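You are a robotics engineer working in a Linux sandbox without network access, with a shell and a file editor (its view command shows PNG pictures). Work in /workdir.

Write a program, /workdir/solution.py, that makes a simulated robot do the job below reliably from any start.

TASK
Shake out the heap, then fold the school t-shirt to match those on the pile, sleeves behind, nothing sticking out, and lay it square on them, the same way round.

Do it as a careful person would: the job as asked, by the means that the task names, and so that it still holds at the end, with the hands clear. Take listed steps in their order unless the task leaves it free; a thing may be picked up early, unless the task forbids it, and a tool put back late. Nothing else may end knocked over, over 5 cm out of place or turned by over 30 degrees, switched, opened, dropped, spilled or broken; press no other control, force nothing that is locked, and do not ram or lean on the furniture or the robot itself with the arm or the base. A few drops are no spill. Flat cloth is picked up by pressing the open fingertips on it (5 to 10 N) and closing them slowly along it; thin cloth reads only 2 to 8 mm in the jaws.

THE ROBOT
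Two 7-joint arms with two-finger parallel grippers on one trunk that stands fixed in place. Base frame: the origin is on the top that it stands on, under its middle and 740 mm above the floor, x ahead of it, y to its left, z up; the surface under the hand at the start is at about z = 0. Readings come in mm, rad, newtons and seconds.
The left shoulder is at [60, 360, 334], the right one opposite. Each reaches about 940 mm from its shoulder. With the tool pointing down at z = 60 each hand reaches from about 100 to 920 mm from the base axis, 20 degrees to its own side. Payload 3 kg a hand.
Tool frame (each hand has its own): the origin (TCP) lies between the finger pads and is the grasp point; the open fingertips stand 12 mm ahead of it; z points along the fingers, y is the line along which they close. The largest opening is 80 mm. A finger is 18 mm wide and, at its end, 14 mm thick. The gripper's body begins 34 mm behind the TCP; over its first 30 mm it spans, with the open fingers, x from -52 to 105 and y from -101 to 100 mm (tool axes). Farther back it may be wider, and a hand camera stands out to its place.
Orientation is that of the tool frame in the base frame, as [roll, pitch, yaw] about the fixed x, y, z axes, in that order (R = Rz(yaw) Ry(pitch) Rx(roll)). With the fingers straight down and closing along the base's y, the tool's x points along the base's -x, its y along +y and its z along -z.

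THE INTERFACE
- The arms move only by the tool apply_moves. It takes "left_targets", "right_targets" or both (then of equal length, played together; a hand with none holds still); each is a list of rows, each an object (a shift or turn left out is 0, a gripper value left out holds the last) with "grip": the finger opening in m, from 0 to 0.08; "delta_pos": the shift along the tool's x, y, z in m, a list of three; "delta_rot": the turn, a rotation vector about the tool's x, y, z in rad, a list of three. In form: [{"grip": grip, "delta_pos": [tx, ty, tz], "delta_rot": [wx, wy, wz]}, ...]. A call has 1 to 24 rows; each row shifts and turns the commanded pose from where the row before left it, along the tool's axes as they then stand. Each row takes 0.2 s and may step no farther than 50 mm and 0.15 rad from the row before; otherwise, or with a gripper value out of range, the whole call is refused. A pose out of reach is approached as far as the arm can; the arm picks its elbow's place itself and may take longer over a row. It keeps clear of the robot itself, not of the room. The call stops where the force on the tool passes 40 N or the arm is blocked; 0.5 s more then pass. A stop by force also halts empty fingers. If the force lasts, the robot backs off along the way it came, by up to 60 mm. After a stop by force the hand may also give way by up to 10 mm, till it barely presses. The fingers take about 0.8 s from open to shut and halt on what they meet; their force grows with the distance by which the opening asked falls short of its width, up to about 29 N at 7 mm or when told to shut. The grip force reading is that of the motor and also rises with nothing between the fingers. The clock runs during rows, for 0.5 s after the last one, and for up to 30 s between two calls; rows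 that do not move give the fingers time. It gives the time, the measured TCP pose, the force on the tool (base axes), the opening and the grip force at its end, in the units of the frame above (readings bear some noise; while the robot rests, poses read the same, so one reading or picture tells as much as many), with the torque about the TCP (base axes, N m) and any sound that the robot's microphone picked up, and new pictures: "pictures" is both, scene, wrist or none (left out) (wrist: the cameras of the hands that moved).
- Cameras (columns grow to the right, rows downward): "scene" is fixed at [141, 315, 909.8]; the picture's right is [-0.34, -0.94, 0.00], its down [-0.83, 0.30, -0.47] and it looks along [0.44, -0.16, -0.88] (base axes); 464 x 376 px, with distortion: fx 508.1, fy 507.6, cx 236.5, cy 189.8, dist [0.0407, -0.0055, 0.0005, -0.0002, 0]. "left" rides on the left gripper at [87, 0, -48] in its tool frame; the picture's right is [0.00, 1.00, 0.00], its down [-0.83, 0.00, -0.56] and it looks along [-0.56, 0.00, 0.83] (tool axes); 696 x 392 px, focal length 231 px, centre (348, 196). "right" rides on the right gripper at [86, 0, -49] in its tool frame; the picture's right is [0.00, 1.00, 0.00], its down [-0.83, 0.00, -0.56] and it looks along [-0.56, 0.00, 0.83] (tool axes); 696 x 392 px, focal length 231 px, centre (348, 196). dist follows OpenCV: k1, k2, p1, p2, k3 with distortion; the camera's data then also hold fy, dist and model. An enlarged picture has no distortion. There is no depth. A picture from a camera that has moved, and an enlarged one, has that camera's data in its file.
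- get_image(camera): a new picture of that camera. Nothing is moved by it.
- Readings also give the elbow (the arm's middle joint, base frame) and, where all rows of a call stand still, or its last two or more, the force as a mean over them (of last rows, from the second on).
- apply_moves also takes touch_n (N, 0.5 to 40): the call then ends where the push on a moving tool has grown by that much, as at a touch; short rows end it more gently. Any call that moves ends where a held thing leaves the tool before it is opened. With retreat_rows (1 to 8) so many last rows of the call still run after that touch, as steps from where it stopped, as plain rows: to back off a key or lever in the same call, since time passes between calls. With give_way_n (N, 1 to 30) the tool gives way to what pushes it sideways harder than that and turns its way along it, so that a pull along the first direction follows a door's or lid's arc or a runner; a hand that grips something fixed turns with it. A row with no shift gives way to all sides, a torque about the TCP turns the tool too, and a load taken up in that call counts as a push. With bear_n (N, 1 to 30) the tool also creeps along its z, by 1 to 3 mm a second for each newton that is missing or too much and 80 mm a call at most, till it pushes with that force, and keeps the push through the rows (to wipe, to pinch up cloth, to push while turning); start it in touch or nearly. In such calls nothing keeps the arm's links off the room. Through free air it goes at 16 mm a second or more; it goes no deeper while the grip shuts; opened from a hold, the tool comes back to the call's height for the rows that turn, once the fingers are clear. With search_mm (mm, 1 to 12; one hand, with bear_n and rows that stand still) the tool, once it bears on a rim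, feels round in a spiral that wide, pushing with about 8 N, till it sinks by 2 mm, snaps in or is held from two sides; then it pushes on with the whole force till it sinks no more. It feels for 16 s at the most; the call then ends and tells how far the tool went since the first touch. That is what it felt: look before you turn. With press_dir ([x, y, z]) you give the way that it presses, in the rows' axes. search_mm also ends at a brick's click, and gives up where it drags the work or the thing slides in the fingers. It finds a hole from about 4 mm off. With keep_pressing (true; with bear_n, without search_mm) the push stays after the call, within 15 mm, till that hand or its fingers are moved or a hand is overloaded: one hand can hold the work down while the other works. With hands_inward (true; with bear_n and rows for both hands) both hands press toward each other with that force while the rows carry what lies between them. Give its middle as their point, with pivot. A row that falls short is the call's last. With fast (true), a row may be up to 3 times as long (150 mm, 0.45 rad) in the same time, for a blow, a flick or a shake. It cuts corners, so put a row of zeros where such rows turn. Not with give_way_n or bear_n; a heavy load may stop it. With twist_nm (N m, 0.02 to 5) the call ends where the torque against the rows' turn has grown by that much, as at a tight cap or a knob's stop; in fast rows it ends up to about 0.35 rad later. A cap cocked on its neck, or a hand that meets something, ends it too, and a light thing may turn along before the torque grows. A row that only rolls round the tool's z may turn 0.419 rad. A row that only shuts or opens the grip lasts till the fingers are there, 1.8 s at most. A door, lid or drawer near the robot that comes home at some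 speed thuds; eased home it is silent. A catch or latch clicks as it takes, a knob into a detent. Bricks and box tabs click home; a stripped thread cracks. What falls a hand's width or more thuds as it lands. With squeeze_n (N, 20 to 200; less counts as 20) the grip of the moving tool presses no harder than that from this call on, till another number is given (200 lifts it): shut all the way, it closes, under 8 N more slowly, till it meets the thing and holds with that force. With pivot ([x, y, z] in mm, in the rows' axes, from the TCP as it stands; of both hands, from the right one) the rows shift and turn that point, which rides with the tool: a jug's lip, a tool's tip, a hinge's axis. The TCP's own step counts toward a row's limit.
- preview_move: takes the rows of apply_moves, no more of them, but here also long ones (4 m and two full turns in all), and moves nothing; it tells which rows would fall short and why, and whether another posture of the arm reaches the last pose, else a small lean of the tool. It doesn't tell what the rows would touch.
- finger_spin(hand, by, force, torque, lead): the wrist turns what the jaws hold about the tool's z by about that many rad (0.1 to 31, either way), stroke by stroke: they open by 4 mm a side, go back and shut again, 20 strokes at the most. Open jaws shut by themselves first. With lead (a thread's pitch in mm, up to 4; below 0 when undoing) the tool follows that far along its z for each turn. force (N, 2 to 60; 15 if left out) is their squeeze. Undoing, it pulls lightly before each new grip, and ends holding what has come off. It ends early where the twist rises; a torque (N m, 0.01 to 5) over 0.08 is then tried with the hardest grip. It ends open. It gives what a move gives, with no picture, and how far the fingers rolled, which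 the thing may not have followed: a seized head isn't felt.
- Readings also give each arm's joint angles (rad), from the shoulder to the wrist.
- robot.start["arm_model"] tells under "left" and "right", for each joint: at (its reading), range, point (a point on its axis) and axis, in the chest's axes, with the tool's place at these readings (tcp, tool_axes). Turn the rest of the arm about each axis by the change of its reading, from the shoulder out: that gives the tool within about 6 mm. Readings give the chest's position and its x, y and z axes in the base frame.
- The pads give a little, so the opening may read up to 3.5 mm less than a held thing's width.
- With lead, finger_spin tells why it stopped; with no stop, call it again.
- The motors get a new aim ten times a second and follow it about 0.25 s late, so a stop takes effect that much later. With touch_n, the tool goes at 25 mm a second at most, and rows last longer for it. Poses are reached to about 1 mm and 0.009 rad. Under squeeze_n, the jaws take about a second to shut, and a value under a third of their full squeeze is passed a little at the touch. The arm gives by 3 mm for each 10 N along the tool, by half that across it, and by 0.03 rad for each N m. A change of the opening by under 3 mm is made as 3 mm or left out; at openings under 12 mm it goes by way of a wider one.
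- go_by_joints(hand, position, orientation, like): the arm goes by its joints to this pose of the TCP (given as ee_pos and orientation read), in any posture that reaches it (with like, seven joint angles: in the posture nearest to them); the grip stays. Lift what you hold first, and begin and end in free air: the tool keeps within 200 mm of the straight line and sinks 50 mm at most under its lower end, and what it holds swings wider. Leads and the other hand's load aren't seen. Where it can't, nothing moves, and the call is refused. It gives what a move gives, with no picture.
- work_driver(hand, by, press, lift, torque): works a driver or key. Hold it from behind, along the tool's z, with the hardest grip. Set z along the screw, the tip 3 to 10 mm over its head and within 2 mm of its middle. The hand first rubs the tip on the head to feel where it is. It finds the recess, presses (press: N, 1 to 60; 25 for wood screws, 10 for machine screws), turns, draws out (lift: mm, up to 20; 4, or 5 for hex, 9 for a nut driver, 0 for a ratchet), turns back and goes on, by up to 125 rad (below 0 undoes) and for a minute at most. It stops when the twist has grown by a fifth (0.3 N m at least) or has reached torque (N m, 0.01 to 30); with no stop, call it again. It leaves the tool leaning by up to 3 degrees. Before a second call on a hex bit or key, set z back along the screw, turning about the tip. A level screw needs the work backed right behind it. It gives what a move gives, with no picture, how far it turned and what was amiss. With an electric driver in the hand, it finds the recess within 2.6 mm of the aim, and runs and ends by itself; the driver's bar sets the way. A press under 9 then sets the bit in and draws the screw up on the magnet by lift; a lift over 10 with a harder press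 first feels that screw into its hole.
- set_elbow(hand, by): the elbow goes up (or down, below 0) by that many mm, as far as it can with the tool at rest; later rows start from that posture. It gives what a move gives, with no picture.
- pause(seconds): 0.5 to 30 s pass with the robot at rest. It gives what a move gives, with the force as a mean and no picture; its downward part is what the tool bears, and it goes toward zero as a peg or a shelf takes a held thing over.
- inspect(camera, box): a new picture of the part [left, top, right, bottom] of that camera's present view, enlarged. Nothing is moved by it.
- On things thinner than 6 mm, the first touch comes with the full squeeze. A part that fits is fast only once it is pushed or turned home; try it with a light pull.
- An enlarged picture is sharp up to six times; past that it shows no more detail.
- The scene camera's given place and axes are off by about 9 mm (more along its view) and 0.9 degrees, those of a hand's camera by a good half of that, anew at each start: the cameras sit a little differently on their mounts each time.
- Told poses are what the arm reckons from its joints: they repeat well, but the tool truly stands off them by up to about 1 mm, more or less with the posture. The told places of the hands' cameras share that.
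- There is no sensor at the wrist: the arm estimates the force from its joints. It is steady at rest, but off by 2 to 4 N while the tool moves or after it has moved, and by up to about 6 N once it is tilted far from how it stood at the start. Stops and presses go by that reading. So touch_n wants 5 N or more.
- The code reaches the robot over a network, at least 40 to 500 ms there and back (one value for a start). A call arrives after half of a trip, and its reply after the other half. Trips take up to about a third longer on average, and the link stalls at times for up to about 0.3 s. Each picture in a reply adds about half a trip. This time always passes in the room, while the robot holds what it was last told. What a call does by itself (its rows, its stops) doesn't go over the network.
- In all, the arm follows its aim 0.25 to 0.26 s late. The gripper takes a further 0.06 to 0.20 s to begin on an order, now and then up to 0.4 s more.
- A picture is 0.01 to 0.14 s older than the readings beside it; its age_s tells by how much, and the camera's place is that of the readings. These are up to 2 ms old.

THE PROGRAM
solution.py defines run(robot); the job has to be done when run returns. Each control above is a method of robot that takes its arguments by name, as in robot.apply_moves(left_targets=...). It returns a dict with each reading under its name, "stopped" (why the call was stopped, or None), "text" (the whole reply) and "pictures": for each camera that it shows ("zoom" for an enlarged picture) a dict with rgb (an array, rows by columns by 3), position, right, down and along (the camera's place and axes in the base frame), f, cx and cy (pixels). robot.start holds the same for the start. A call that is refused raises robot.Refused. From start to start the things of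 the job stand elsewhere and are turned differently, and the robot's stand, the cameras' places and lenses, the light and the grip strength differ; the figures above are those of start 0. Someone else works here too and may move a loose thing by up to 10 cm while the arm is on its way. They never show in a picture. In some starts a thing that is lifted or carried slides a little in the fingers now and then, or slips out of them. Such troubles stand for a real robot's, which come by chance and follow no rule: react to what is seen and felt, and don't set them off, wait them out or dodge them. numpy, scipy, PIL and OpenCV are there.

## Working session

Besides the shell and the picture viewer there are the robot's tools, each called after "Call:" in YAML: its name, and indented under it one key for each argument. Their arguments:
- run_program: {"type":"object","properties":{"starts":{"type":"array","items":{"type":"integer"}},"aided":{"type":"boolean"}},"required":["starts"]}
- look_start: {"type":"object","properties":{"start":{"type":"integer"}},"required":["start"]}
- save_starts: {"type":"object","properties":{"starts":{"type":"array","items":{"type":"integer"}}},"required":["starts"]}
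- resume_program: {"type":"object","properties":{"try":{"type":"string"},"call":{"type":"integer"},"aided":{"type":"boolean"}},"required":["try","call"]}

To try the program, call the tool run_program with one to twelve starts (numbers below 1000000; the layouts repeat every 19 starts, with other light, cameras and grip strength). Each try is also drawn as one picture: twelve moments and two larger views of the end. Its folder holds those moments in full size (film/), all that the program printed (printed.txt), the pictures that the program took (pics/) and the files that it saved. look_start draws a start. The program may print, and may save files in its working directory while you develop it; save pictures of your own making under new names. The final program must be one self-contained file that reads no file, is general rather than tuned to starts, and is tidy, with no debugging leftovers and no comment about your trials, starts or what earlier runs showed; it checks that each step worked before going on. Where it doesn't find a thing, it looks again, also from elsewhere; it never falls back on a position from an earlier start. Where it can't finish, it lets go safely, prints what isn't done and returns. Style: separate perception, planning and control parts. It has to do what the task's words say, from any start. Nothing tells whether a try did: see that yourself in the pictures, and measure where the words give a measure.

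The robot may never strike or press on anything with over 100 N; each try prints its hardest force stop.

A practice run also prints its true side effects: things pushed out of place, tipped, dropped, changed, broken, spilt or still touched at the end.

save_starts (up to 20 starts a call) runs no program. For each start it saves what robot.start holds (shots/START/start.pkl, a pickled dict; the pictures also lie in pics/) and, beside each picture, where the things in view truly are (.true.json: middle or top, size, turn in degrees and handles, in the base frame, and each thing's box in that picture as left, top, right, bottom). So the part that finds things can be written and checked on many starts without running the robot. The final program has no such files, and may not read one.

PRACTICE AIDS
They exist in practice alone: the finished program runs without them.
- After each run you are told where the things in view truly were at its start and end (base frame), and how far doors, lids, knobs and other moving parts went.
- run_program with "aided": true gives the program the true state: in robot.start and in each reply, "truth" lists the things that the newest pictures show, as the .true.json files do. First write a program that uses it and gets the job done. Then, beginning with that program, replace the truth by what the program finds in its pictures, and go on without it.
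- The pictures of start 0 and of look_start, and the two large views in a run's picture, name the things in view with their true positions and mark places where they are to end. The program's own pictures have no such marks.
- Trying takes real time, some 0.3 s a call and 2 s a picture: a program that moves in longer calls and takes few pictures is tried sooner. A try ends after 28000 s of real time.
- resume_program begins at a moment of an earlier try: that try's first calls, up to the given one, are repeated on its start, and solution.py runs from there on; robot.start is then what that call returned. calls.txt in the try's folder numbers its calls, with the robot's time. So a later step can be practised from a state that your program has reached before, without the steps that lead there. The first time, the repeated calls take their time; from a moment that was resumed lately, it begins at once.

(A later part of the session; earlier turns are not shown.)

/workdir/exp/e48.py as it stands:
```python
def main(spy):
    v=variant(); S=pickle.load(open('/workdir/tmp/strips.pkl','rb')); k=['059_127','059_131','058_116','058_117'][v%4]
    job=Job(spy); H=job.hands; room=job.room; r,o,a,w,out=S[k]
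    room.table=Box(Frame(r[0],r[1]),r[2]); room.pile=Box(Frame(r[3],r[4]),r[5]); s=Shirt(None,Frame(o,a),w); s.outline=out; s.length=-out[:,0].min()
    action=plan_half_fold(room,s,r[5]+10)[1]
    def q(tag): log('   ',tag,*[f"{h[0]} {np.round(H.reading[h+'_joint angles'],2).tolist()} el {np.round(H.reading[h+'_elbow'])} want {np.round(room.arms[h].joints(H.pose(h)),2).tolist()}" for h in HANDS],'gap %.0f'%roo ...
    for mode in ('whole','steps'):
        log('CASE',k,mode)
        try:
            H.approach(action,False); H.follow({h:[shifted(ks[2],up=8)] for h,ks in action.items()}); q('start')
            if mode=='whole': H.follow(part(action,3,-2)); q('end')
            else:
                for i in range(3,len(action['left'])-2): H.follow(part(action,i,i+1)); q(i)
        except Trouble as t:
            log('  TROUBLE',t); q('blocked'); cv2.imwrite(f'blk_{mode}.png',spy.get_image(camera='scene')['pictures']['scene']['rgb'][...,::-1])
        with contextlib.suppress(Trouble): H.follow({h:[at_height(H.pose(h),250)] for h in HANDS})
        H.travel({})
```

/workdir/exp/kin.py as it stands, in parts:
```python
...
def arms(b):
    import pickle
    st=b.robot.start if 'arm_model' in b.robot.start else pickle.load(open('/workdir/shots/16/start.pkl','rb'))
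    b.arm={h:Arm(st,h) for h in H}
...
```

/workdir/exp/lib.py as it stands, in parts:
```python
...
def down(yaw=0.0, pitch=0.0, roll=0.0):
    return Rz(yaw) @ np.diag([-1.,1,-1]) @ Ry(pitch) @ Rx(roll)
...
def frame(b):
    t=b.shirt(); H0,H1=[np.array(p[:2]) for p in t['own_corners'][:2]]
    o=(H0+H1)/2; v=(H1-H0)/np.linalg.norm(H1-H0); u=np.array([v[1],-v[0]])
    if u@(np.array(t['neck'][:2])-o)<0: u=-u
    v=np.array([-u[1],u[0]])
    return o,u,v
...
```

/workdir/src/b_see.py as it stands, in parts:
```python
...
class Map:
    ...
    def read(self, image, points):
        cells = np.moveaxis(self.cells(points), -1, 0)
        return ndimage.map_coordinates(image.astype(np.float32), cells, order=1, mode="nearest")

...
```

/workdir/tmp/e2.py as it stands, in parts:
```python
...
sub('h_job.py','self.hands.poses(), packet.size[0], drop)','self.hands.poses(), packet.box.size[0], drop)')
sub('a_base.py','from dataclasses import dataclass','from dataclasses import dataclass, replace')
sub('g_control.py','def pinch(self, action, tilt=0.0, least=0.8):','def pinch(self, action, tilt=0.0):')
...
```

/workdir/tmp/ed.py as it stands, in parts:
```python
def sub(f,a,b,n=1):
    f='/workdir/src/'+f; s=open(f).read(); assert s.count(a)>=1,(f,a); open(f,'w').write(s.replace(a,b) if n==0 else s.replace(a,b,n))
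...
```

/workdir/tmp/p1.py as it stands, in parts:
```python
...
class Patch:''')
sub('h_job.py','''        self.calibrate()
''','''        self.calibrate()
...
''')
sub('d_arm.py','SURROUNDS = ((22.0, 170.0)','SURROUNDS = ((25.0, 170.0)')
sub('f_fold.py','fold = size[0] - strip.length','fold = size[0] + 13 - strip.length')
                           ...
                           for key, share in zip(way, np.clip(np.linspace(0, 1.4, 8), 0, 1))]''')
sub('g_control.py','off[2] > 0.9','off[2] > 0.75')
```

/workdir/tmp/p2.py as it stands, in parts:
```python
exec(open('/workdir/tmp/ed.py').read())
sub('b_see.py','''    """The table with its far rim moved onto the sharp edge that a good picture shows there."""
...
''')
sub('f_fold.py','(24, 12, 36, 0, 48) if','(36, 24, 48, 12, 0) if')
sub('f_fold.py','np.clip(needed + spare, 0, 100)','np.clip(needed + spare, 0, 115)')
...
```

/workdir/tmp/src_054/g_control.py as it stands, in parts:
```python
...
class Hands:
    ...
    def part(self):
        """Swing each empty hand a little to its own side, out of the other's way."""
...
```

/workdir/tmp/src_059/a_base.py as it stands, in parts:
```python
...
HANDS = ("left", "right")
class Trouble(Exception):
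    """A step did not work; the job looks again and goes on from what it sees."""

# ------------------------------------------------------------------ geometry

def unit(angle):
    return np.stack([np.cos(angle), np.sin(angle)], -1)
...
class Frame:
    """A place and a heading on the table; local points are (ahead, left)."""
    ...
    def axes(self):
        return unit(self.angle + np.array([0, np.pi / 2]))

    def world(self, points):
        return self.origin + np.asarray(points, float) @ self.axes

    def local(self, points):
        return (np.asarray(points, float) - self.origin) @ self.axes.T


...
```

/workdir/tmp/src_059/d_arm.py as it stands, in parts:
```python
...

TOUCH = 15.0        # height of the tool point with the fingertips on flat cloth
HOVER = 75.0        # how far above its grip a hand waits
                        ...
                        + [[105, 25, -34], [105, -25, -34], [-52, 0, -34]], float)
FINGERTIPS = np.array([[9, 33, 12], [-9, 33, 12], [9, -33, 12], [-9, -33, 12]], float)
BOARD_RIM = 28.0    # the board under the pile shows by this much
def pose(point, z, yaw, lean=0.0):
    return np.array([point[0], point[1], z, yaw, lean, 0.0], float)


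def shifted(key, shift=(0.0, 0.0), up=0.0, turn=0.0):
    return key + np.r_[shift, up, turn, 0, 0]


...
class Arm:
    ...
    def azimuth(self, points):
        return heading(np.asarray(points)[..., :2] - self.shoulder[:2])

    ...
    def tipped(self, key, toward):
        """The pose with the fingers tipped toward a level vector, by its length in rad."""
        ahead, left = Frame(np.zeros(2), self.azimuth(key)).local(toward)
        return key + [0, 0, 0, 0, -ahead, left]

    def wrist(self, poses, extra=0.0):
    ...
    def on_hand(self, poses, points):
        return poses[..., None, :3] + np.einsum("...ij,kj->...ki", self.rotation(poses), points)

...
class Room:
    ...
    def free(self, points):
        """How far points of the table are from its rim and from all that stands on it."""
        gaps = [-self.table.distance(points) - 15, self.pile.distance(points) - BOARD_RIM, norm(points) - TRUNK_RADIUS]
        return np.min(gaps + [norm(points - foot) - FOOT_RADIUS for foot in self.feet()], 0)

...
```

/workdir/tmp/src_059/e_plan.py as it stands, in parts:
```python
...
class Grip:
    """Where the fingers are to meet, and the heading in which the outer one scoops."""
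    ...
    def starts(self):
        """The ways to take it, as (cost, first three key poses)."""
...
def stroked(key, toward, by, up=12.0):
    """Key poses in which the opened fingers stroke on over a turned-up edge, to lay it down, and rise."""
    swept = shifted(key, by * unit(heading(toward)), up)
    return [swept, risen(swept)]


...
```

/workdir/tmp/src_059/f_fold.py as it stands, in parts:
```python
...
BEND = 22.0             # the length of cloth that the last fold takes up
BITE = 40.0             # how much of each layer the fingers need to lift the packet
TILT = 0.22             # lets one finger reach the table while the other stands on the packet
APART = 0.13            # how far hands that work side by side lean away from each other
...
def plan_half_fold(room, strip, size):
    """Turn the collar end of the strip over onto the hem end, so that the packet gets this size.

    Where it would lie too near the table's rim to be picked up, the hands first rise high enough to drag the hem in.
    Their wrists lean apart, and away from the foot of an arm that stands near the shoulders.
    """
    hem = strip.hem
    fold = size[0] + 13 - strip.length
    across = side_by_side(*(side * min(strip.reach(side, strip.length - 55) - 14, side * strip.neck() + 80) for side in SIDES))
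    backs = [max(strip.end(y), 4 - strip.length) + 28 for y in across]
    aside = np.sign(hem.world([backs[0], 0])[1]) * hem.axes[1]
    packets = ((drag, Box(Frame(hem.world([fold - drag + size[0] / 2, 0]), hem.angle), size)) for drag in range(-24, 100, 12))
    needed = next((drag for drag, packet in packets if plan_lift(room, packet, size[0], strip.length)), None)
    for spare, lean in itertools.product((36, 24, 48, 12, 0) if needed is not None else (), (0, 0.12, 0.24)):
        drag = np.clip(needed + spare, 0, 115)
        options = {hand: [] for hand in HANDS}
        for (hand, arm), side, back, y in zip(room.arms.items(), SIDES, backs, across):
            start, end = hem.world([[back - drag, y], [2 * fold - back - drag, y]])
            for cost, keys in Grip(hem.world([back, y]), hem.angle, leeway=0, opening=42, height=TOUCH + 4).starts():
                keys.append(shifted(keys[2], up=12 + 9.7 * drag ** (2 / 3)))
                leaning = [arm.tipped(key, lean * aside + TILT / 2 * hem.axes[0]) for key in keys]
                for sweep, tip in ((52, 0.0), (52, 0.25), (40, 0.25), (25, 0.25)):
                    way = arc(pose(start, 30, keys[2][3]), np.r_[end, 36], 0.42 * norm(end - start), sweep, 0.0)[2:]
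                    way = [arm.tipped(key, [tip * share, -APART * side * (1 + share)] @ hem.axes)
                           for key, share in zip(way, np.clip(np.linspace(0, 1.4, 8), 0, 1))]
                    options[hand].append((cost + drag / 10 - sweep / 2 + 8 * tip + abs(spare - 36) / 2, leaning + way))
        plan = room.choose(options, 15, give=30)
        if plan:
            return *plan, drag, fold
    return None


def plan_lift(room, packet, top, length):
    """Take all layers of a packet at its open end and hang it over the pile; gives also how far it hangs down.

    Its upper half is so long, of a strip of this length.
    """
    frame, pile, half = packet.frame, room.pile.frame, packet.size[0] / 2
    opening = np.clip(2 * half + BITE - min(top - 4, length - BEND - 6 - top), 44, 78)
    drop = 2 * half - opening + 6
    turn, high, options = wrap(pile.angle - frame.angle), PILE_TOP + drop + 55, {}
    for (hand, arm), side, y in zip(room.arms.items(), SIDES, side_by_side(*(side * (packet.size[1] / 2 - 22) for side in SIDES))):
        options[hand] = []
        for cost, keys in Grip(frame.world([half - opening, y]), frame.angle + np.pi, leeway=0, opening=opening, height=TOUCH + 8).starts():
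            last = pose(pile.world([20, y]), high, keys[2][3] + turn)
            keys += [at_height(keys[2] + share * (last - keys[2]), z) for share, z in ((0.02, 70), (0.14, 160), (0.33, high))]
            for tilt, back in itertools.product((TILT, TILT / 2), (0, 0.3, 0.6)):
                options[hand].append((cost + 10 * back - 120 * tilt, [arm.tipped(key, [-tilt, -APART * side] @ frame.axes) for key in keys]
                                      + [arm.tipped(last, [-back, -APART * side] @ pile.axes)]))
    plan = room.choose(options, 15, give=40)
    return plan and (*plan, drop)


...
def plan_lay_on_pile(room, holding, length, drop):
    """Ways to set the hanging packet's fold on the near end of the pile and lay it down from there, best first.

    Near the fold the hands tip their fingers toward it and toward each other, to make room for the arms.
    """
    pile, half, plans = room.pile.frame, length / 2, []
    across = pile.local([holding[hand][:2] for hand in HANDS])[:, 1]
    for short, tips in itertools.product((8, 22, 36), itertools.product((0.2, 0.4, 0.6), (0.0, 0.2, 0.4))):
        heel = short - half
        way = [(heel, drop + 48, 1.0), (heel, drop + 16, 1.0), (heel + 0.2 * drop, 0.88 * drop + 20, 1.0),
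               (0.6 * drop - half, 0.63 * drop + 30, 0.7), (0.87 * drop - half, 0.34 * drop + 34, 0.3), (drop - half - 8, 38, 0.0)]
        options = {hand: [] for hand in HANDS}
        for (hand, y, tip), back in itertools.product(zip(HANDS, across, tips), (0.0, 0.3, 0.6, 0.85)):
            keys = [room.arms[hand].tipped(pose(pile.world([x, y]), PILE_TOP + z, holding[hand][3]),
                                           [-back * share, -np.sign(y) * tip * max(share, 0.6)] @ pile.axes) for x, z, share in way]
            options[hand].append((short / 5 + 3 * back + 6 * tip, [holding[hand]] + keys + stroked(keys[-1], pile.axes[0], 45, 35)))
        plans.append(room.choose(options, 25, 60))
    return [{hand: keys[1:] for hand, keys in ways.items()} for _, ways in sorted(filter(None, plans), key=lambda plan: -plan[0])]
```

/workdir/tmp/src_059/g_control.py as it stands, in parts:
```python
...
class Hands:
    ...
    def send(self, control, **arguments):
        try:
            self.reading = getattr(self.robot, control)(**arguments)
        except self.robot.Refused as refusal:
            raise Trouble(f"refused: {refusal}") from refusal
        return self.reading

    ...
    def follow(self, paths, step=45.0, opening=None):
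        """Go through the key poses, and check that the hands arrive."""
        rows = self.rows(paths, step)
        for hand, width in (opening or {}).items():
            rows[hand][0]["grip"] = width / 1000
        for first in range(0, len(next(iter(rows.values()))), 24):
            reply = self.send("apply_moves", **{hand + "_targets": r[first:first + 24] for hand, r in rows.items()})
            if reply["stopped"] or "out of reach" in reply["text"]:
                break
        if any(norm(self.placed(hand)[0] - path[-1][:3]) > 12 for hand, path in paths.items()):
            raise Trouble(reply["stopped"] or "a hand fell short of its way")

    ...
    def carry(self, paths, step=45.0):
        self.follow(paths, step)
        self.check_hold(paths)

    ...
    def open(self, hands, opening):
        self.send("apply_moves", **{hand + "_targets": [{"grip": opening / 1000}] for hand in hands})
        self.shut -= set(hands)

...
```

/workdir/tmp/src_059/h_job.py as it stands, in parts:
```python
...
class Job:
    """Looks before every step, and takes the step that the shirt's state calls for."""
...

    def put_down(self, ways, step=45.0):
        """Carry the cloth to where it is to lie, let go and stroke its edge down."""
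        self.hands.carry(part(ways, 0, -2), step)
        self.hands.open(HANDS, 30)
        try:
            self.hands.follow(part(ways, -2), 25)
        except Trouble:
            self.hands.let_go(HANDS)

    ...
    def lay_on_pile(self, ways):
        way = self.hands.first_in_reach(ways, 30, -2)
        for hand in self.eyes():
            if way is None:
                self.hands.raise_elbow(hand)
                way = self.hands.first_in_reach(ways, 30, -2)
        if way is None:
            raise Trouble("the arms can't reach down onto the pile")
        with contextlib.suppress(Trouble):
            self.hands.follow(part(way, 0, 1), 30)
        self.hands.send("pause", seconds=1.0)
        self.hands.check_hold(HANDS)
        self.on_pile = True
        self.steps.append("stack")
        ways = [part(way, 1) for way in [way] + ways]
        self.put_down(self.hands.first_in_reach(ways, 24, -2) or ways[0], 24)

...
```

View /workdir/tmp/m.png

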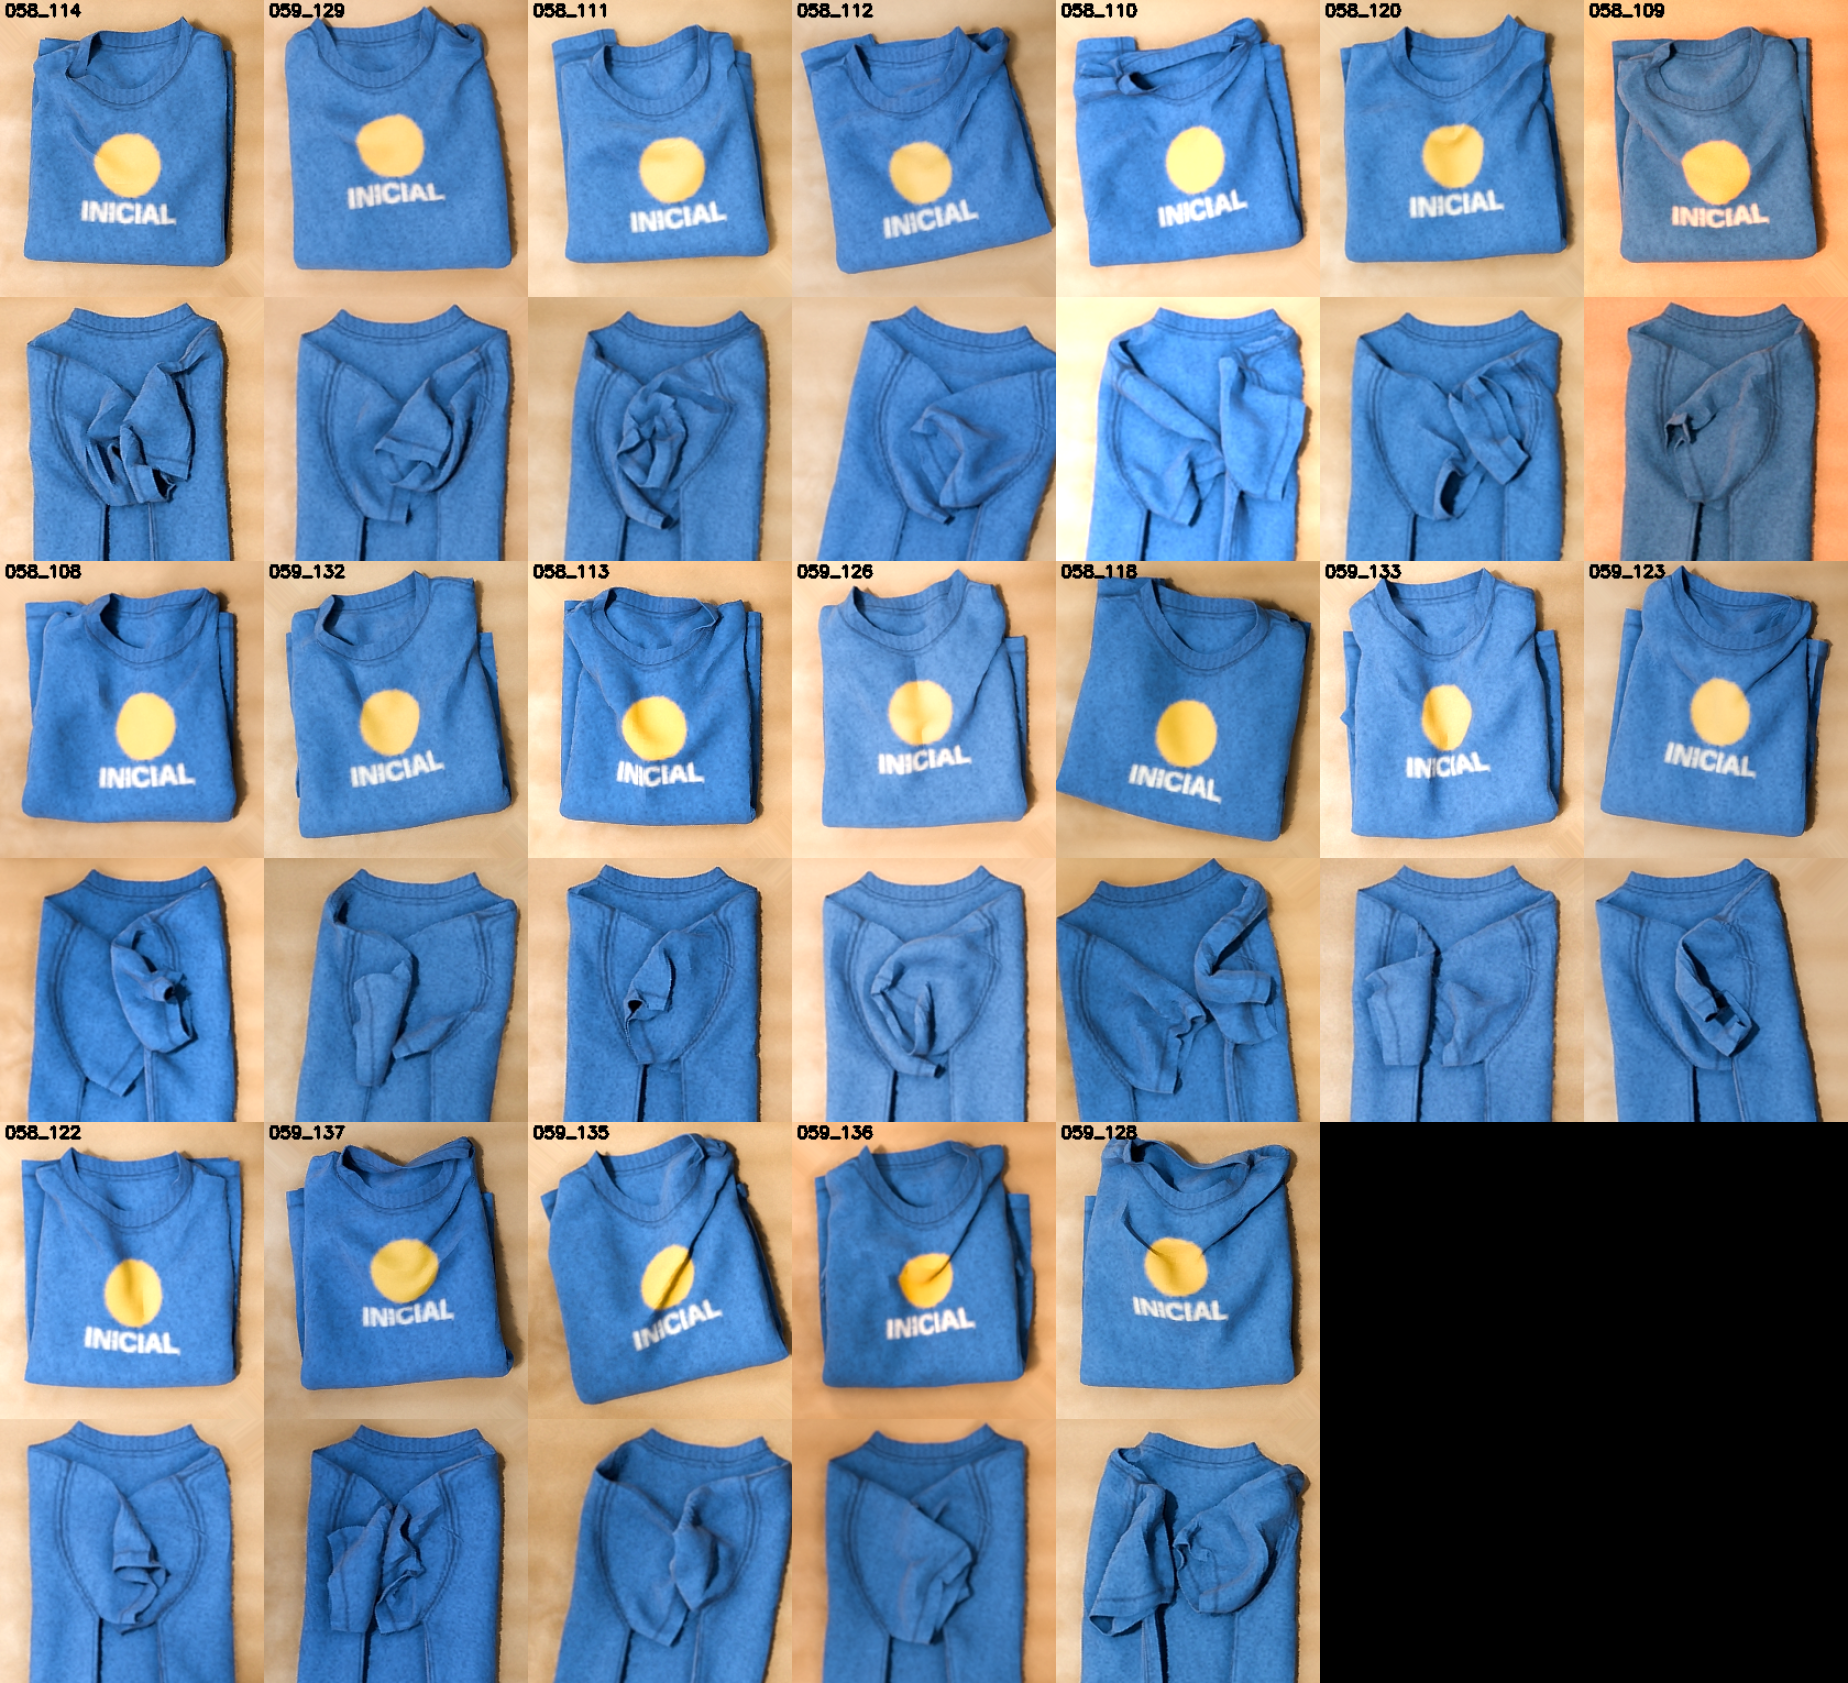

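```bash
cd /workdir; cat > tmp/p3.py <<'E'
exec(open('/workdir/tmp/ed.py').read())
sub('d_arm.py','''        """The pose with the fingers tipped toward a level vector, by its length in rad."""
        ahead, left = Frame(np.zeros(2), self.azimuth(key)).local(toward)
        return key + [0, 0, 0, 0, -ahead, left]
''','''        """The pose with the fingers tipped toward a level vector, by its length in rad, about their tips."""
        ahead, left = Frame(np.zeros(2), self.azimuth(key)).local(toward)
        return key + np.r_[-TIP * toward, 0, 0, -ahead, left]
''')
sub('d_arm.py','''TOUCH = 15.0 ''','''TIP = 12.0          # how far the fingertips stand ahead of the tool point
TOUCH = 15.0 ''')
sub('d_arm.py','''FINGERTIPS = np.array([[9, 33, 12], [-9, 33, 12], [9, -33, 12], [-9, -33, 12]], float)''','''FINGERTIPS = np.array([[x, y, TIP] for x in (-9, 9) for y in (-33, 33)])''')
sub('f_fold.py','fold = size[0] + 13 - strip.length','fold = size[0] + 11 - strip.length')
sub('f_fold.py','''BITE = 40.0 ''','''SPREAD = 4.0            # and how far each moves out, to keep the cloth between them taut
BITE = 43.0 ''')
sub('f_fold.py','''start, end = hem.world([[back - drag, y], [2 * fold - back - drag, y]])''','''start, end = hem.world([[x - drag, y + side * SPREAD] for x in (back, 2 * fold - back)])''')
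sub('f_fold.py','''keys.append(shifted(keys[2], up=12 + 9.7 * drag ** (2 / 3)))''','''keys.append(shifted(keys[2], side * SPREAD * hem.axes[1], 12 + 9.7 * drag ** (2 / 3)))''')
sub('f_fold.py','''                    way = [arm.tipped(key, [tip * share, -APART * side * (1 + share)] @ hem.axes)
                           for key, share in zip(way, np.clip(np.linspace(0, 1.4, 8), 0, 1))]''','''                    way = [arm.tipped(key, [ahead, -APART * side] @ hem.axes) for key, ahead in zip(way, [0] * 6 + [tip] * 2)]''')
sub('f_fold.py','''    opening = np.clip(2 * half + BITE - min(top - 4, length - BEND - 6 - top), 44, 78)
    drop = 2 * half - opening + 6
''','''    depth = np.clip(2 * half + BITE - min(top - 4, length - BEND - 6 - top), 44, 90)
    drop = 2 * half - depth + 8
''')
sub('f_fold.py','''Grip(frame.world([half - opening, y]), frame.angle + np.pi, leeway=0, opening=opening, height=TOUCH + 8).starts():
            last = pose(pile.world([20, y]), high''','''Grip(frame.world([half - depth, y]), frame.angle + np.pi, leeway=0, opening=min(depth, 78), height=TOUCH + 8).starts():
            last = pose(pile.world([20, y + side * SPREAD]), high''')
sub('f_fold.py','''    across = pile.local([holding[hand][:2] for hand in HANDS])[:, 1]
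    for short''','''    across = pile.local([arm.on_hand(holding[hand], FINGERTIPS).mean(0)[:2] for hand, arm in room.arms.items()])[:, 1]
    for short''')
sub('f_fold.py','''(drop - half - 8, 38, 0.0)]''','''(drop - half - 12, 38, 0.0)]''')
sub('f_fold.py','''stroked(keys[-1], pile.axes[0], 45, 35)''','''stroked(keys[-1], pile.axes[0], 45, RELEASE[0])''')
sub('f_fold.py','''BITE = 43.0 ''','''RELEASE = (35, 30)
BITE = 43.0 ''')
sub('a_base.py','''

# ------------------------------------------------------------------ geometry''','''

class FellShort(Trouble):
    """An arm could not take the posture that its way asked for."""


# ------------------------------------------------------------------ geometry''')
sub('g_control.py','''            raise Trouble(reply["stopped"] or "a hand fell short of its way")''','''            reason = reply["stopped"] or "a hand fell short of its way"
            raise FellShort(reason) if "blocked" in reason or not reply["stopped"] else Trouble(reason)''')
sub('h_job.py','''    def put_down(self, ways, step=45.0):
        """Carry the cloth to where it is to lie, let go and stroke its edge down."""
        self.hands.carry(part(ways, 0, -2), step)
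        self.hands.open(HANDS, 30)
''','''    def put_down(self, ways, step=45.0, opening=30.0):
        """Carry the cloth to where it is to lie, let go and stroke its edge down."""
        try:
            self.hands.carry(part(ways, 0, -2), step)
        except FellShort:
            # A wrist that is stretched out straight can get stuck; bent, it comes free.
            bend = [0, 0, 0, 0, 0.2, 0]
            ways = {hand: np.add([shifted(self.hands.pose(hand), up=15), *keys[-3:]], bend) for hand, keys in ways.items()}
            self.hands.carry(part(ways, 0, -2), step)
        self.hands.open(HANDS, opening)
''')
sub('h_job.py','''or ways[0], 24)''','''or ways[0], 24, RELEASE[1])''')
E
python tmp/p3.py; python tmp/hf.py '058_*' '059_*' | cut -c1-220
python - <<'E'
s=open('/workdir/exp/e48.py').read()
s=s.replace("k=['059_127','059_131','058_116','058_117'][v%4]","K=list(S); JOBS=[['059_127','059_131','058_116','058_117'][v%4],K[2*v],K[2*v+1]]\n    for k in JOBS: one(spy,S,k)\ndef one(spy,S,k):")
s=s.replace("for mode in ('whole','steps'):","for mode in ('whole',):").replace("H.follow(part(action,3,-2)); q('end')","H.check_hold=lambda *a:None; job.put_down(part(action,3)); q('end')")
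s=s.replace("job=Job(spy); H=job.hands;","job=Job(spy); H=job.hands; H.send('pause',seconds=0.5);")
open('/workdir/exp/e48.py','w').write(s)
E
rm -rf tmp/var[0-9]*; ./mk.sh dev/hooks.py dev/trace.py exp/e48.py
```

```text
058_108/v06 merit 19 drag 84 ang 0.01 | l [50.  64.5] off 0.00 ls [0.05, 0.16] sw 49 [-0.06, -0.11] | r [ 30.7 -69.5] off 0.00 ls [-0.15, -0.06] sw 37 [-0.08, 0.1] neck -15
058_109/v08 merit 33 drag 84 ang 0.04 | l [43.6 67.9] off 0.00 ls [-0.06, 0.09] sw 49 [-0.07, -0.11] | r [ 36.6 -67.5] off 0.00 ls [-0.06, -0.09] sw 37 [-0.07, 0.11] neck -2
058_110/v06 merit 26 drag 84 ang 0.09 | l [55.8 74.4] off 0.00 ls [-0.05, 0.1] sw 52 [-0.07, -0.11] | r [ 39.2 -73.2] off 0.00 ls [-0.06, -0.09] sw 37 [-0.07, 0.11] neck -6
058_111/v06 merit 31 drag 60 ang 0.07 | l [49.8 69.8] off 0.00 ls [-0.05, 0.1] sw 49 [-0.07, -0.11] | r [ 34.1 -69.5] off 0.00 ls [-0.06, -0.09] sw 22 [-0.06, 0.11] neck -6
058_112/v08 merit 35 drag 72 ang 0.21 | l [46.4 80. ] off 0.00 ls [-0.02, 0.11] sw 52 [-0.09, -0.1] | r [ 41.8 -74.5] off 0.00 ls [-0.07, -0.08] sw 37 [-0.05, 0.12] neck 5
058_113/v08 merit 26 drag 84 ang 0.02 | l [41.2 71. ] off 0.00 ls [-0.06, 0.09] sw 49 [-0.06, -0.11] | r [ 38.3 -69.3] off 0.00 ls [-0.06, -0.09] sw 49 [-0.07, 0.11] neck 3
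058_114/v08 merit 30 drag 72 ang -0.03 | l [46.9 72.3] off 0.00 ls [-0.07, 0.09] sw 49 [-0.06, -0.12] | r [ 38.5 -74.6] off 0.00 ls [-0.05, -0.1] sw 49 [-0.07, 0.11] neck -8
058_116/v11 merit 19 drag 108 ang 0.00 | l [47.1 76.3] off 0.00 ls [-0.07, 0.08] sw 49 [-0.05, -0.12] | r [ 37.5 -70.7] off 0.00 ls [-0.05, -0.1] sw 49 [-0.08, 0.1] neck -0
058_117/v08 merit 21 drag 108 ang -0.00 | l [47.8 76. ] off 0.00 ls [0.03, 0.16] sw 49 [-0.06, -0.12] | r [ 34.9 -71. ] off 0.00 ls [-0.15, -0.05] sw 37 [-0.08, 0.1] neck -2
058_118/v06 merit 33 drag 96 ang -0.14 | l [52.3 77.9] off 0.00 ls [-0.08, 0.08] sw 49 [-0.05, -0.12] | r [ 43.5 -81.5] off 0.00 ls [-0.03, -0.11] sw 49 [-0.09, 0.1] neck -2
058_120/v07 merit 30 drag 60 ang 0.02 | l [46.  74.4] off 0.00 ls [-0.06, 0.09] sw 49 [-0.06, -0.12] | r [ 38.6 -75.6] off 0.00 ls [-0.06, -0.09] sw 37 [-0.07, 0.11] neck -6
058_122/v10 merit 40 drag 84 ang -0.01 | l [43.1 75.7] off 0.00 ls [-0.05, 0.1] sw 49 [-0.07, -0.11] | r [ 48.3 -75.2] off 0.00 ls [-0.05, -0.1] sw 49 [-0.07, 0.11] neck -4
059_123/v10 merit 39 drag 60 ang -0.12 | l [41.  72.1] off 0.00 ls [-0.07, 0.09] sw 37 [-0.06, -0.12] | r [ 34.9 -66. ] off 0.00 ls [-0.03, -0.1] sw 49 [-0.08, 0.11] neck -2
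059_124/v08 merit 34 drag 72 ang -0.00 | l [41.9 74.5] off 0.00 ls [-0.06, 0.09] sw 49 [-0.06, -0.12] | r [ 39.6 -67.6] off 0.00 ls [-0.05, -0.1] sw 49 [-0.07, 0.11] neck 10
059_126/v06 merit 22 drag 72 ang 0.02 | l [48.6 82. ] off 0.00 ls [-0.15, 0.06] sw 49 [-0.08, -0.1] | r [ 39.7 -71. ] off 0.00 ls [0.05, -0.15] sw 37 [-0.06, 0.11] neck 3
059_127/v08 merit 24 drag 96 ang -0.06 | l [40.6 73. ] off 0.00 ls [-0.07, 0.09] sw 49 [-0.06, -0.12] | r [ 51.8 -78. ] off 0.00 ls [-0.04, -0.1] sw 49 [-0.08, 0.1] neck -4
059_128/v07 merit 38 drag 84 ang 0.04 | l [41.6 69.2] off 0.00 ls [-0.06, 0.09] sw 49 [-0.07, -0.11] | r [ 49.8 -76.5] off 0.00 ls [-0.07, -0.09] sw 49 [-0.06, 0.11] neck -11
059_129/v06 merit 31 drag 96 ang 0.05 | l [52.7 82.4] off 0.00 ls [-0.05, 0.1] sw 49 [-0.07, -0.11] | r [ 41.7 -71.5] off 0.00 ls [-0.06, -0.09] sw 37 [-0.07, 0.11] neck 9
059_131/v07 merit 29 drag 108 ang 0.03 | l [34.  69.4] off 0.00 ls [-0.04, 0.1] sw 49 [-0.08, -0.11] | r [ 41.  -66.9] off 0.00 ls [-0.06, -0.09] sw 49 [-0.07, 0.11] neck 9
059_132/v06 merit 31 drag 72 ang 0.10 | l [47.1 70.8] off 0.00 ls [-0.05, 0.1] sw 49 [-0.07, -0.11] | r [ 45.  -77.3] off 0.00 ls [-0.07, -0.09] sw 37 [-0.06, 0.11] neck 3
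059_133/v08 merit 36 drag 60 ang 0.02 | l [45.6 76.5] off 0.00 ls [-0.06, 0.1] sw 49 [-0.07, -0.11] | r [ 45.8 -77.8] off 0.00 ls [-0.06, -0.09] sw 49 [-0.06, 0.11] neck -2
059_135/v06 merit 18 drag 96 ang 0.18 | l [58.7 74.6] off 0.00 ls [0.06, 0.15] sw 52 [-0.07, -0.11] | r [ 41.6 -78.5] off 0.00 ls [-0.16, -0.02] sw 49 [-0.07, 0.11] neck -4
059_136/v06 merit 23 drag 96 ang 0.01 | l [54.  75.4] off 0.00 ls [-0.06, 0.09] sw 49 [-0.06, -0.12] | r [ 37.8 -74.5] off 0.00 ls [-0.04, -0.1] sw 49 [-0.08, 0.1] neck -5
059_137/v06 merit 16 drag 108 ang 0.06 | l [49.1 72. ] off 0.00 ls [0.04, 0.16] sw 52 [-0.06, -0.11] | r [ 36.2 -71.2] off 0.00 ls [-0.16, -0.04] sw 49 [-0.08, 0.1] neck -6
```

Call:
run_program:
  starts: [0,14,16,18,5,6,9,10,19,33,35,37]
  aided: true

```text
start 0: the program ran to its end; ended at 101 s after 35 calls; force stops 0; side effects: none; picture: runs/061_start0/film.png
truly, at the start (base frame, mm): blue school t-shirt middle [548.0, 330.0, 32.0], its own corners (two of the hem, then the upper outer ends) [[473.0, 358.0, 1.0], [543.0, 336.0, 1.0], [553.0, 220.0, 1.0], [528.0, 423.0, 1.0]], the middle of its top edge [615.0, 276.0, 5.0], 21% lying open; dial middle [800.0, -140.0, 208.0], turned to 0.0 degrees (shut 0.0, open 355.0); kitchen timer middle [800.0, -140.0, 177.0], turned 0.0 degrees; empty can middle [970.0, -100.0, 219.0], turned 0.0 degrees
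truly, at the end (base frame, mm): blue school t-shirt middle [548.0, 330.0, 32.0], its own corners (two of the hem, then the upper outer ends) [[473.0, 358.0, 1.0], [543.0, 336.0, 1.0], [553.0, 220.0, 1.0], [528.0, 423.0, 1.0]], the middle of its top edge [615.0, 276.0, 5.0], 21% lying open; folded school t-shirt middle [316.0, -461.0, 39.0], turned -98.0 degrees; laundry board middle [314.0, -458.0, 4.0], turned -100.0 degrees
truly, parts that move: dial turns from 0 (shut) to 355 (open) degrees: 0 at the start, 0 to 0 on the way, 0 at the end; gadget drawer slides from 0 (shut) to 390 (open) mm: 0 at the start, 0 to 0 on the way, 0 at the end

start 14: the program ran to its end; ended at 72 s after 26 calls; force stops 0; side effects: none; picture: runs/061_start14/film.png
truly, at the start (base frame, mm): blue school t-shirt middle [554.0, 362.0, 32.0], its own corners (two of the hem, then the upper outer ends) [[475.0, 361.0, 1.0], [548.0, 366.0, 1.0], [599.0, 261.0, 1.0], [503.0, 442.0, 1.0]], the middle of its top edge [637.0, 336.0, 5.0], 21% lying open; dial middle [800.0, -140.0, 208.0], turned to 0.0 degrees (shut 0.0, open 355.0); kitchen timer middle [800.0, -140.0, 177.0], turned 0.0 degrees
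truly, at the end (base frame, mm): blue school t-shirt middle [554.0, 362.0, 32.0], its own corners (two of the hem, then the upper outer ends) [[475.0, 361.0, 1.0], [548.0, 366.0, 1.0], [599.0, 261.0, 1.0], [503.0, 442.0, 1.0]], the middle of its top edge [637.0, 336.0, 5.0], 21% lying open; folded school t-shirt middle [318.0, -439.0, 39.0], turned -119.0 degrees
truly, parts that move: dial turns from 0 (shut) to 355 (open) degrees: 0 at the start, 0 to 0 on the way, 0 at the end; gadget drawer slides from 0 (shut) to 390 (open) mm: 0 at the start, 0 to 0 on the way, 0 at the end

start 16: the program ran to its end; ended at 80 s after 29 calls; force stops 0; side effects: none; picture: runs/061_start16/film.png
truly, at the start (base frame, mm): blue school t-shirt middle [557.0, 304.0, 32.0], its own corners (two of the hem, then the upper outer ends) [[479.0, 316.0, 1.0], [551.0, 309.0, 1.0], [585.0, 198.0, 1.0], [519.0, 391.0, 1.0]], the middle of its top edge [634.0, 265.0, 5.0], 21% lying open; dial middle [800.0, -140.0, 208.0], turned to 0.0 degrees (shut 0.0, open 355.0); kitchen timer middle [800.0, -140.0, 177.0], turned 0.0 degrees
truly, at the end (base frame, mm): blue school t-shirt middle [557.0, 304.0, 32.0], its own corners (two of the hem, then the upper outer ends) [[479.0, 316.0, 1.0], [551.0, 309.0, 1.0], [585.0, 198.0, 1.0], [519.0, 391.0, 1.0]], the middle of its top edge [634.0, 265.0, 5.0], 21% lying open; folded school t-shirt middle [315.0, -460.0, 39.0], turned -97.0 degrees; laundry board middle [312.0, -457.0, 4.0], turned -99.0 degrees
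truly, parts that move: dial turns from 0 (shut) to 355 (open) degrees: 0 at the start, 0 to 0 on the way, 0 at the end; gadget drawer slides from 0 (shut) to 390 (open) mm: 0 at the start, 0 to 0 on the way, 0 at the end

start 18: the program ran to its end; ended at 95 s after 32 calls; force stops 0; side effects: none; picture: runs/061_start18/film.png
truly, at the start (base frame, mm): blue school t-shirt middle [538.0, 302.0, 32.0], its own corners (two of the hem, then the upper outer ends) [[458.0, 302.0, 1.0], [531.0, 306.0, 1.0], [582.0, 201.0, 1.0], [487.0, 382.0, 1.0]], the middle of its top edge [620.0, 275.0, 5.0], 21% lying open; dial middle [800.0, -140.0, 208.0], turned to 0.0 degrees (shut 0.0, open 355.0); kitchen timer middle [800.0, -140.0, 177.0], turned 0.0 degrees
truly, at the end (base frame, mm): blue school t-shirt middle [538.0, 302.0, 32.0], its own corners (two of the hem, then the upper outer ends) [[458.0, 302.0, 1.0], [531.0, 306.0, 1.0], [582.0, 201.0, 1.0], [487.0, 382.0, 1.0]], the middle of its top edge [620.0, 275.0, 5.0], 21% lying open; folded school t-shirt middle [315.0, -414.0, 39.0], turned -84.0 degrees
truly, parts that move: dial turns from 0 (shut) to 355 (open) degrees: 0 at the start, 0 to 0 on the way, 0 at the end; gadget drawer slides from 0 (shut) to 390 (open) mm: 0 at the start, 0 to 0 on the way, 0 at the end

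start 5: the program ran to its end; ended at 91 s after 30 calls; force stops 0; side effects: none; picture: runs/061_start5/film.png
truly, at the start (base frame, mm): blue school t-shirt middle [471.0, 402.0, 32.0], its own corners (two of the hem, then the upper outer ends) [[399.0, 368.0, 1.0], [463.0, 402.0, 1.0], [553.0, 328.0, 1.0], [391.0, 453.0, 1.0]], the middle of its top edge [557.0, 412.0, 5.0], 20% lying open; dial middle [800.0, -90.0, 208.0], turned to 0.0 degrees (shut 0.0, open 355.0); kitchen timer middle [800.0, -90.0, 177.0], turned 0.0 degrees; empty can middle [970.0, -50.0, 219.0], turned 0.0 degrees
truly, at the end (base frame, mm): blue school t-shirt middle [471.0, 402.0, 32.0], its own corners (two of the hem, then the upper outer ends) [[399.0, 368.0, 1.0], [463.0, 402.0, 1.0], [553.0, 328.0, 1.0], [391.0, 453.0, 1.0]], the middle of its top edge [557.0, 412.0, 5.0], 20% lying open; folded school t-shirt middle [342.0, -382.0, 39.0], turned -94.0 degrees
truly, parts that move: dial turns from 0 (shut) to 355 (open) degrees: 0 at the start, 0 to 0 on the way, 0 at the end; gadget drawer slides from 0 (shut) to 390 (open) mm: 0 at the start, 0 to 0 on the way, 0 at the end

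start 6: the program ran to its end; ended at 79 s after 29 calls; force stops 0; side effects: none; picture: runs/061_start6/film.png
truly, at the start (base frame, mm): blue school t-shirt middle [551.0, 421.0, 32.0], its own corners (two of the hem, then the upper outer ends) [[474.0, 437.0, 1.0], [546.0, 426.0, 1.0], [574.0, 313.0, 1.0], [518.0, 509.0, 1.0]], the middle of its top edge [627.0, 378.0, 5.0], 21% lying open; dial middle [800.0, -90.0, 208.0], turned to 0.0 degrees (shut 0.0, open 355.0); kitchen timer middle [800.0, -90.0, 177.0], turned 0.0 degrees
truly, at the end (base frame, mm): blue school t-shirt middle [551.0, 421.0, 32.0], its own corners (two of the hem, then the upper outer ends) [[474.0, 437.0, 1.0], [546.0, 426.0, 1.0], [574.0, 313.0, 1.0], [518.0, 509.0, 1.0]], the middle of its top edge [627.0, 378.0, 5.0], 21% lying open; folded school t-shirt middle [353.0, -395.0, 39.0], turned -77.0 degrees
truly, parts that move: dial turns from 0 (shut) to 355 (open) degrees: 0 at the start, 0 to 0 on the way, 0 at the end

start 9: the program ran to its end; ended at 88 s after 32 calls; force stops 0; side effects: none; picture: runs/061_start9/film.png
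truly, at the start (base frame, mm): blue school t-shirt middle [543.0, 378.0, 32.0], its own corners (two of the hem, then the upper outer ends) [[465.0, 365.0, 1.0], [536.0, 381.0, 1.0], [603.0, 286.0, 1.0], [480.0, 449.0, 1.0]], the middle of its top edge [629.0, 365.0, 5.0], 21% lying open; dial middle [800.0, -90.0, 208.0], turned to 0.0 degrees (shut 0.0, open 355.0); kitchen timer middle [800.0, -90.0, 177.0], turned 0.0 degrees; empty can middle [970.0, -50.0, 219.0], turned 0.0 degrees
truly, at the end (base frame, mm): blue school t-shirt middle [543.0, 378.0, 32.0], its own corners (two of the hem, then the upper outer ends) [[465.0, 365.0, 1.0], [536.0, 381.0, 1.0], [603.0, 286.0, 1.0], [480.0, 449.0, 1.0]], the middle of its top edge [629.0, 365.0, 5.0], 21% lying open; folded school t-shirt middle [337.0, -365.0, 39.0], turned -91.0 degrees
truly, parts that move: dial turns from 0 (shut) to 355 (open) degrees: 0 at the start, 0 to 0 on the way, 0 at the end; gadget drawer slides from 0 (shut) to 390 (open) mm: 0 at the start, 0 to 0 on the way, 0 at the end

start 10: the program ran to its end; ended at 88 s after 30 calls; force stops 0; side effects: none; picture: runs/061_start10/film.png
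truly, at the start (base frame, mm): blue school t-shirt middle [490.0, 439.0, 32.0], its own corners (two of the hem, then the upper outer ends) [[414.0, 462.0, 1.0], [485.0, 444.0, 1.0], [502.0, 329.0, 1.0], [465.0, 530.0, 1.0]], the middle of its top edge [561.0, 388.0, 5.0], 21% lying open; dial middle [800.0, -40.0, 208.0], turned to 0.0 degrees (shut 0.0, open 355.0); kitchen timer middle [800.0, -40.0, 177.0], turned 0.0 degrees
truly, at the end (base frame, mm): blue school t-shirt middle [490.0, 439.0, 32.0], its own corners (two of the hem, then the upper outer ends) [[414.0, 462.0, 1.0], [485.0, 444.0, 1.0], [502.0, 329.0, 1.0], [465.0, 530.0, 1.0]], the middle of its top edge [561.0, 388.0, 5.0], 21% lying open
truly, parts that move: dial turns from 0 (shut) to 355 (open) degrees: 0 at the start, 0 to 0 on the way, 0 at the end; gadget drawer slides from 0 (shut) to 390 (open) mm: 0 at the start, 0 to 0 on the way, 0 at the end

start 19: the program ran to its end; ended at 71 s after 27 calls; force stops 0; side effects: none; picture: runs/061_start19/film.png
truly, at the start (base frame, mm): blue school t-shirt middle [547.0, 330.0, 32.0], its own corners (two of the hem, then the upper outer ends) [[473.0, 358.0, 1.0], [543.0, 336.0, 1.0], [553.0, 220.0, 1.0], [528.0, 423.0, 1.0]], the middle of its top edge [615.0, 276.0, 5.0], 21% lying open; dial middle [800.0, -140.0, 208.0], turned to 0.0 degrees (shut 0.0, open 355.0); kitchen timer middle [800.0, -140.0, 177.0], turned 0.0 degrees
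truly, at the end (base frame, mm): blue school t-shirt middle [547.0, 330.0, 32.0], its own corners (two of the hem, then the upper outer ends) [[473.0, 358.0, 1.0], [543.0, 336.0, 1.0], [553.0, 220.0, 1.0], [528.0, 423.0, 1.0]], the middle of its top edge [615.0, 276.0, 5.0], 21% lying open; folded school t-shirt middle [316.0, -461.0, 39.0], turned -98.0 degrees; laundry board middle [314.0, -458.0, 4.0], turned -100.0 degrees
truly, parts that move: dial turns from 0 (shut) to 355 (open) degrees: 0 at the start, 0 to 0 on the way, 0 at the end; gadget drawer slides from 0 (shut) to 390 (open) mm: 0 at the start, 0 to 0 on the way, 0 at the end

start 33: the program ran to its end; ended at 70 s after 26 calls; force stops 0; side effects: none; picture: runs/061_start33/film.png
truly, at the start (base frame, mm): blue school t-shirt middle [554.0, 362.0, 32.0], its own corners (two of the hem, then the upper outer ends) [[475.0, 361.0, 1.0], [548.0, 366.0, 1.0], [599.0, 261.0, 1.0], [503.0, 442.0, 1.0]], the middle of its top edge [637.0, 336.0, 5.0], 21% lying open; dial middle [800.0, -140.0, 208.0], turned to 0.0 degrees (shut 0.0, open 355.0); kitchen timer middle [800.0, -140.0, 177.0], turned 0.0 degrees
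truly, at the end (base frame, mm): blue school t-shirt middle [554.0, 362.0, 32.0], its own corners (two of the hem, then the upper outer ends) [[475.0, 361.0, 1.0], [548.0, 366.0, 1.0], [599.0, 261.0, 1.0], [503.0, 442.0, 1.0]], the middle of its top edge [637.0, 336.0, 5.0], 21% lying open; folded school t-shirt middle [318.0, -439.0, 39.0], turned -119.0 degrees
truly, parts that move: dial turns from 0 (shut) to 355 (open) degrees: 0 at the start, 0 to 0 on the way, 0 at the end; gadget drawer slides from 0 (shut) to 390 (open) mm: 0 at the start, 0 to 0 on the way, 0 at the end

start 35: the program ran to its end; ended at 81 s after 29 calls; force stops 0; side effects: none; picture: runs/061_start35/film.png
truly, at the start (base frame, mm): blue school t-shirt middle [557.0, 304.0, 32.0], its own corners (two of the hem, then the upper outer ends) [[478.0, 316.0, 1.0], [551.0, 309.0, 1.0], [585.0, 198.0, 1.0], [519.0, 391.0, 1.0]], the middle of its top edge [634.0, 265.0, 5.0], 21% lying open; dial middle [800.0, -140.0, 208.0], turned to 0.0 degrees (shut 0.0, open 355.0); kitchen timer middle [800.0, -140.0, 177.0], turned 0.0 degrees
truly, at the end (base frame, mm): blue school t-shirt middle [557.0, 304.0, 32.0], its own corners (two of the hem, then the upper outer ends) [[478.0, 316.0, 1.0], [551.0, 309.0, 1.0], [585.0, 198.0, 1.0], [519.0, 391.0, 1.0]], the middle of its top edge [634.0, 265.0, 5.0], 21% lying open; folded school t-shirt middle [315.0, -460.0, 39.0], turned -97.0 degrees; folded school t-shirt middle [313.0, -463.0, 18.0], turned -100.0 degrees; laundry board middle [313.0, -457.0, 4.0], turned -99.0 degrees
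truly, parts that move: dial turns from 0 (shut) to 355 (open) degrees: 0 at the start, 0 to 0 on the way, 0 at the end

start 37: the program ran to its end; ended at 96 s after 31 calls; force stops 0; side effects: none; picture: runs/061_start37/film.png
truly, at the start (base frame, mm): blue school t-shirt middle [538.0, 302.0, 32.0], its own corners (two of the hem, then the upper outer ends) [[458.0, 302.0, 1.0], [531.0, 306.0, 1.0], [582.0, 201.0, 1.0], [487.0, 382.0, 1.0]], the middle of its top edge [620.0, 275.0, 5.0], 21% lying open; dial middle [800.0, -140.0, 208.0], turned to 0.0 degrees (shut 0.0, open 355.0); kitchen timer middle [800.0, -140.0, 177.0], turned 0.0 degrees
truly, at the end (base frame, mm): blue school t-shirt middle [538.0, 302.0, 32.0], its own corners (two of the hem, then the upper outer ends) [[458.0, 302.0, 1.0], [531.0, 306.0, 1.0], [582.0, 201.0, 1.0], [487.0, 382.0, 1.0]], the middle of its top edge [620.0, 275.0, 5.0], 21% lying open; folded school t-shirt middle [315.0, -414.0, 39.0], turned -84.0 degrees
truly, parts that move: dial turns from 0 (shut) to 355 (open) degrees: 0 at the start, 0 to 0 on the way, 0 at the end
```

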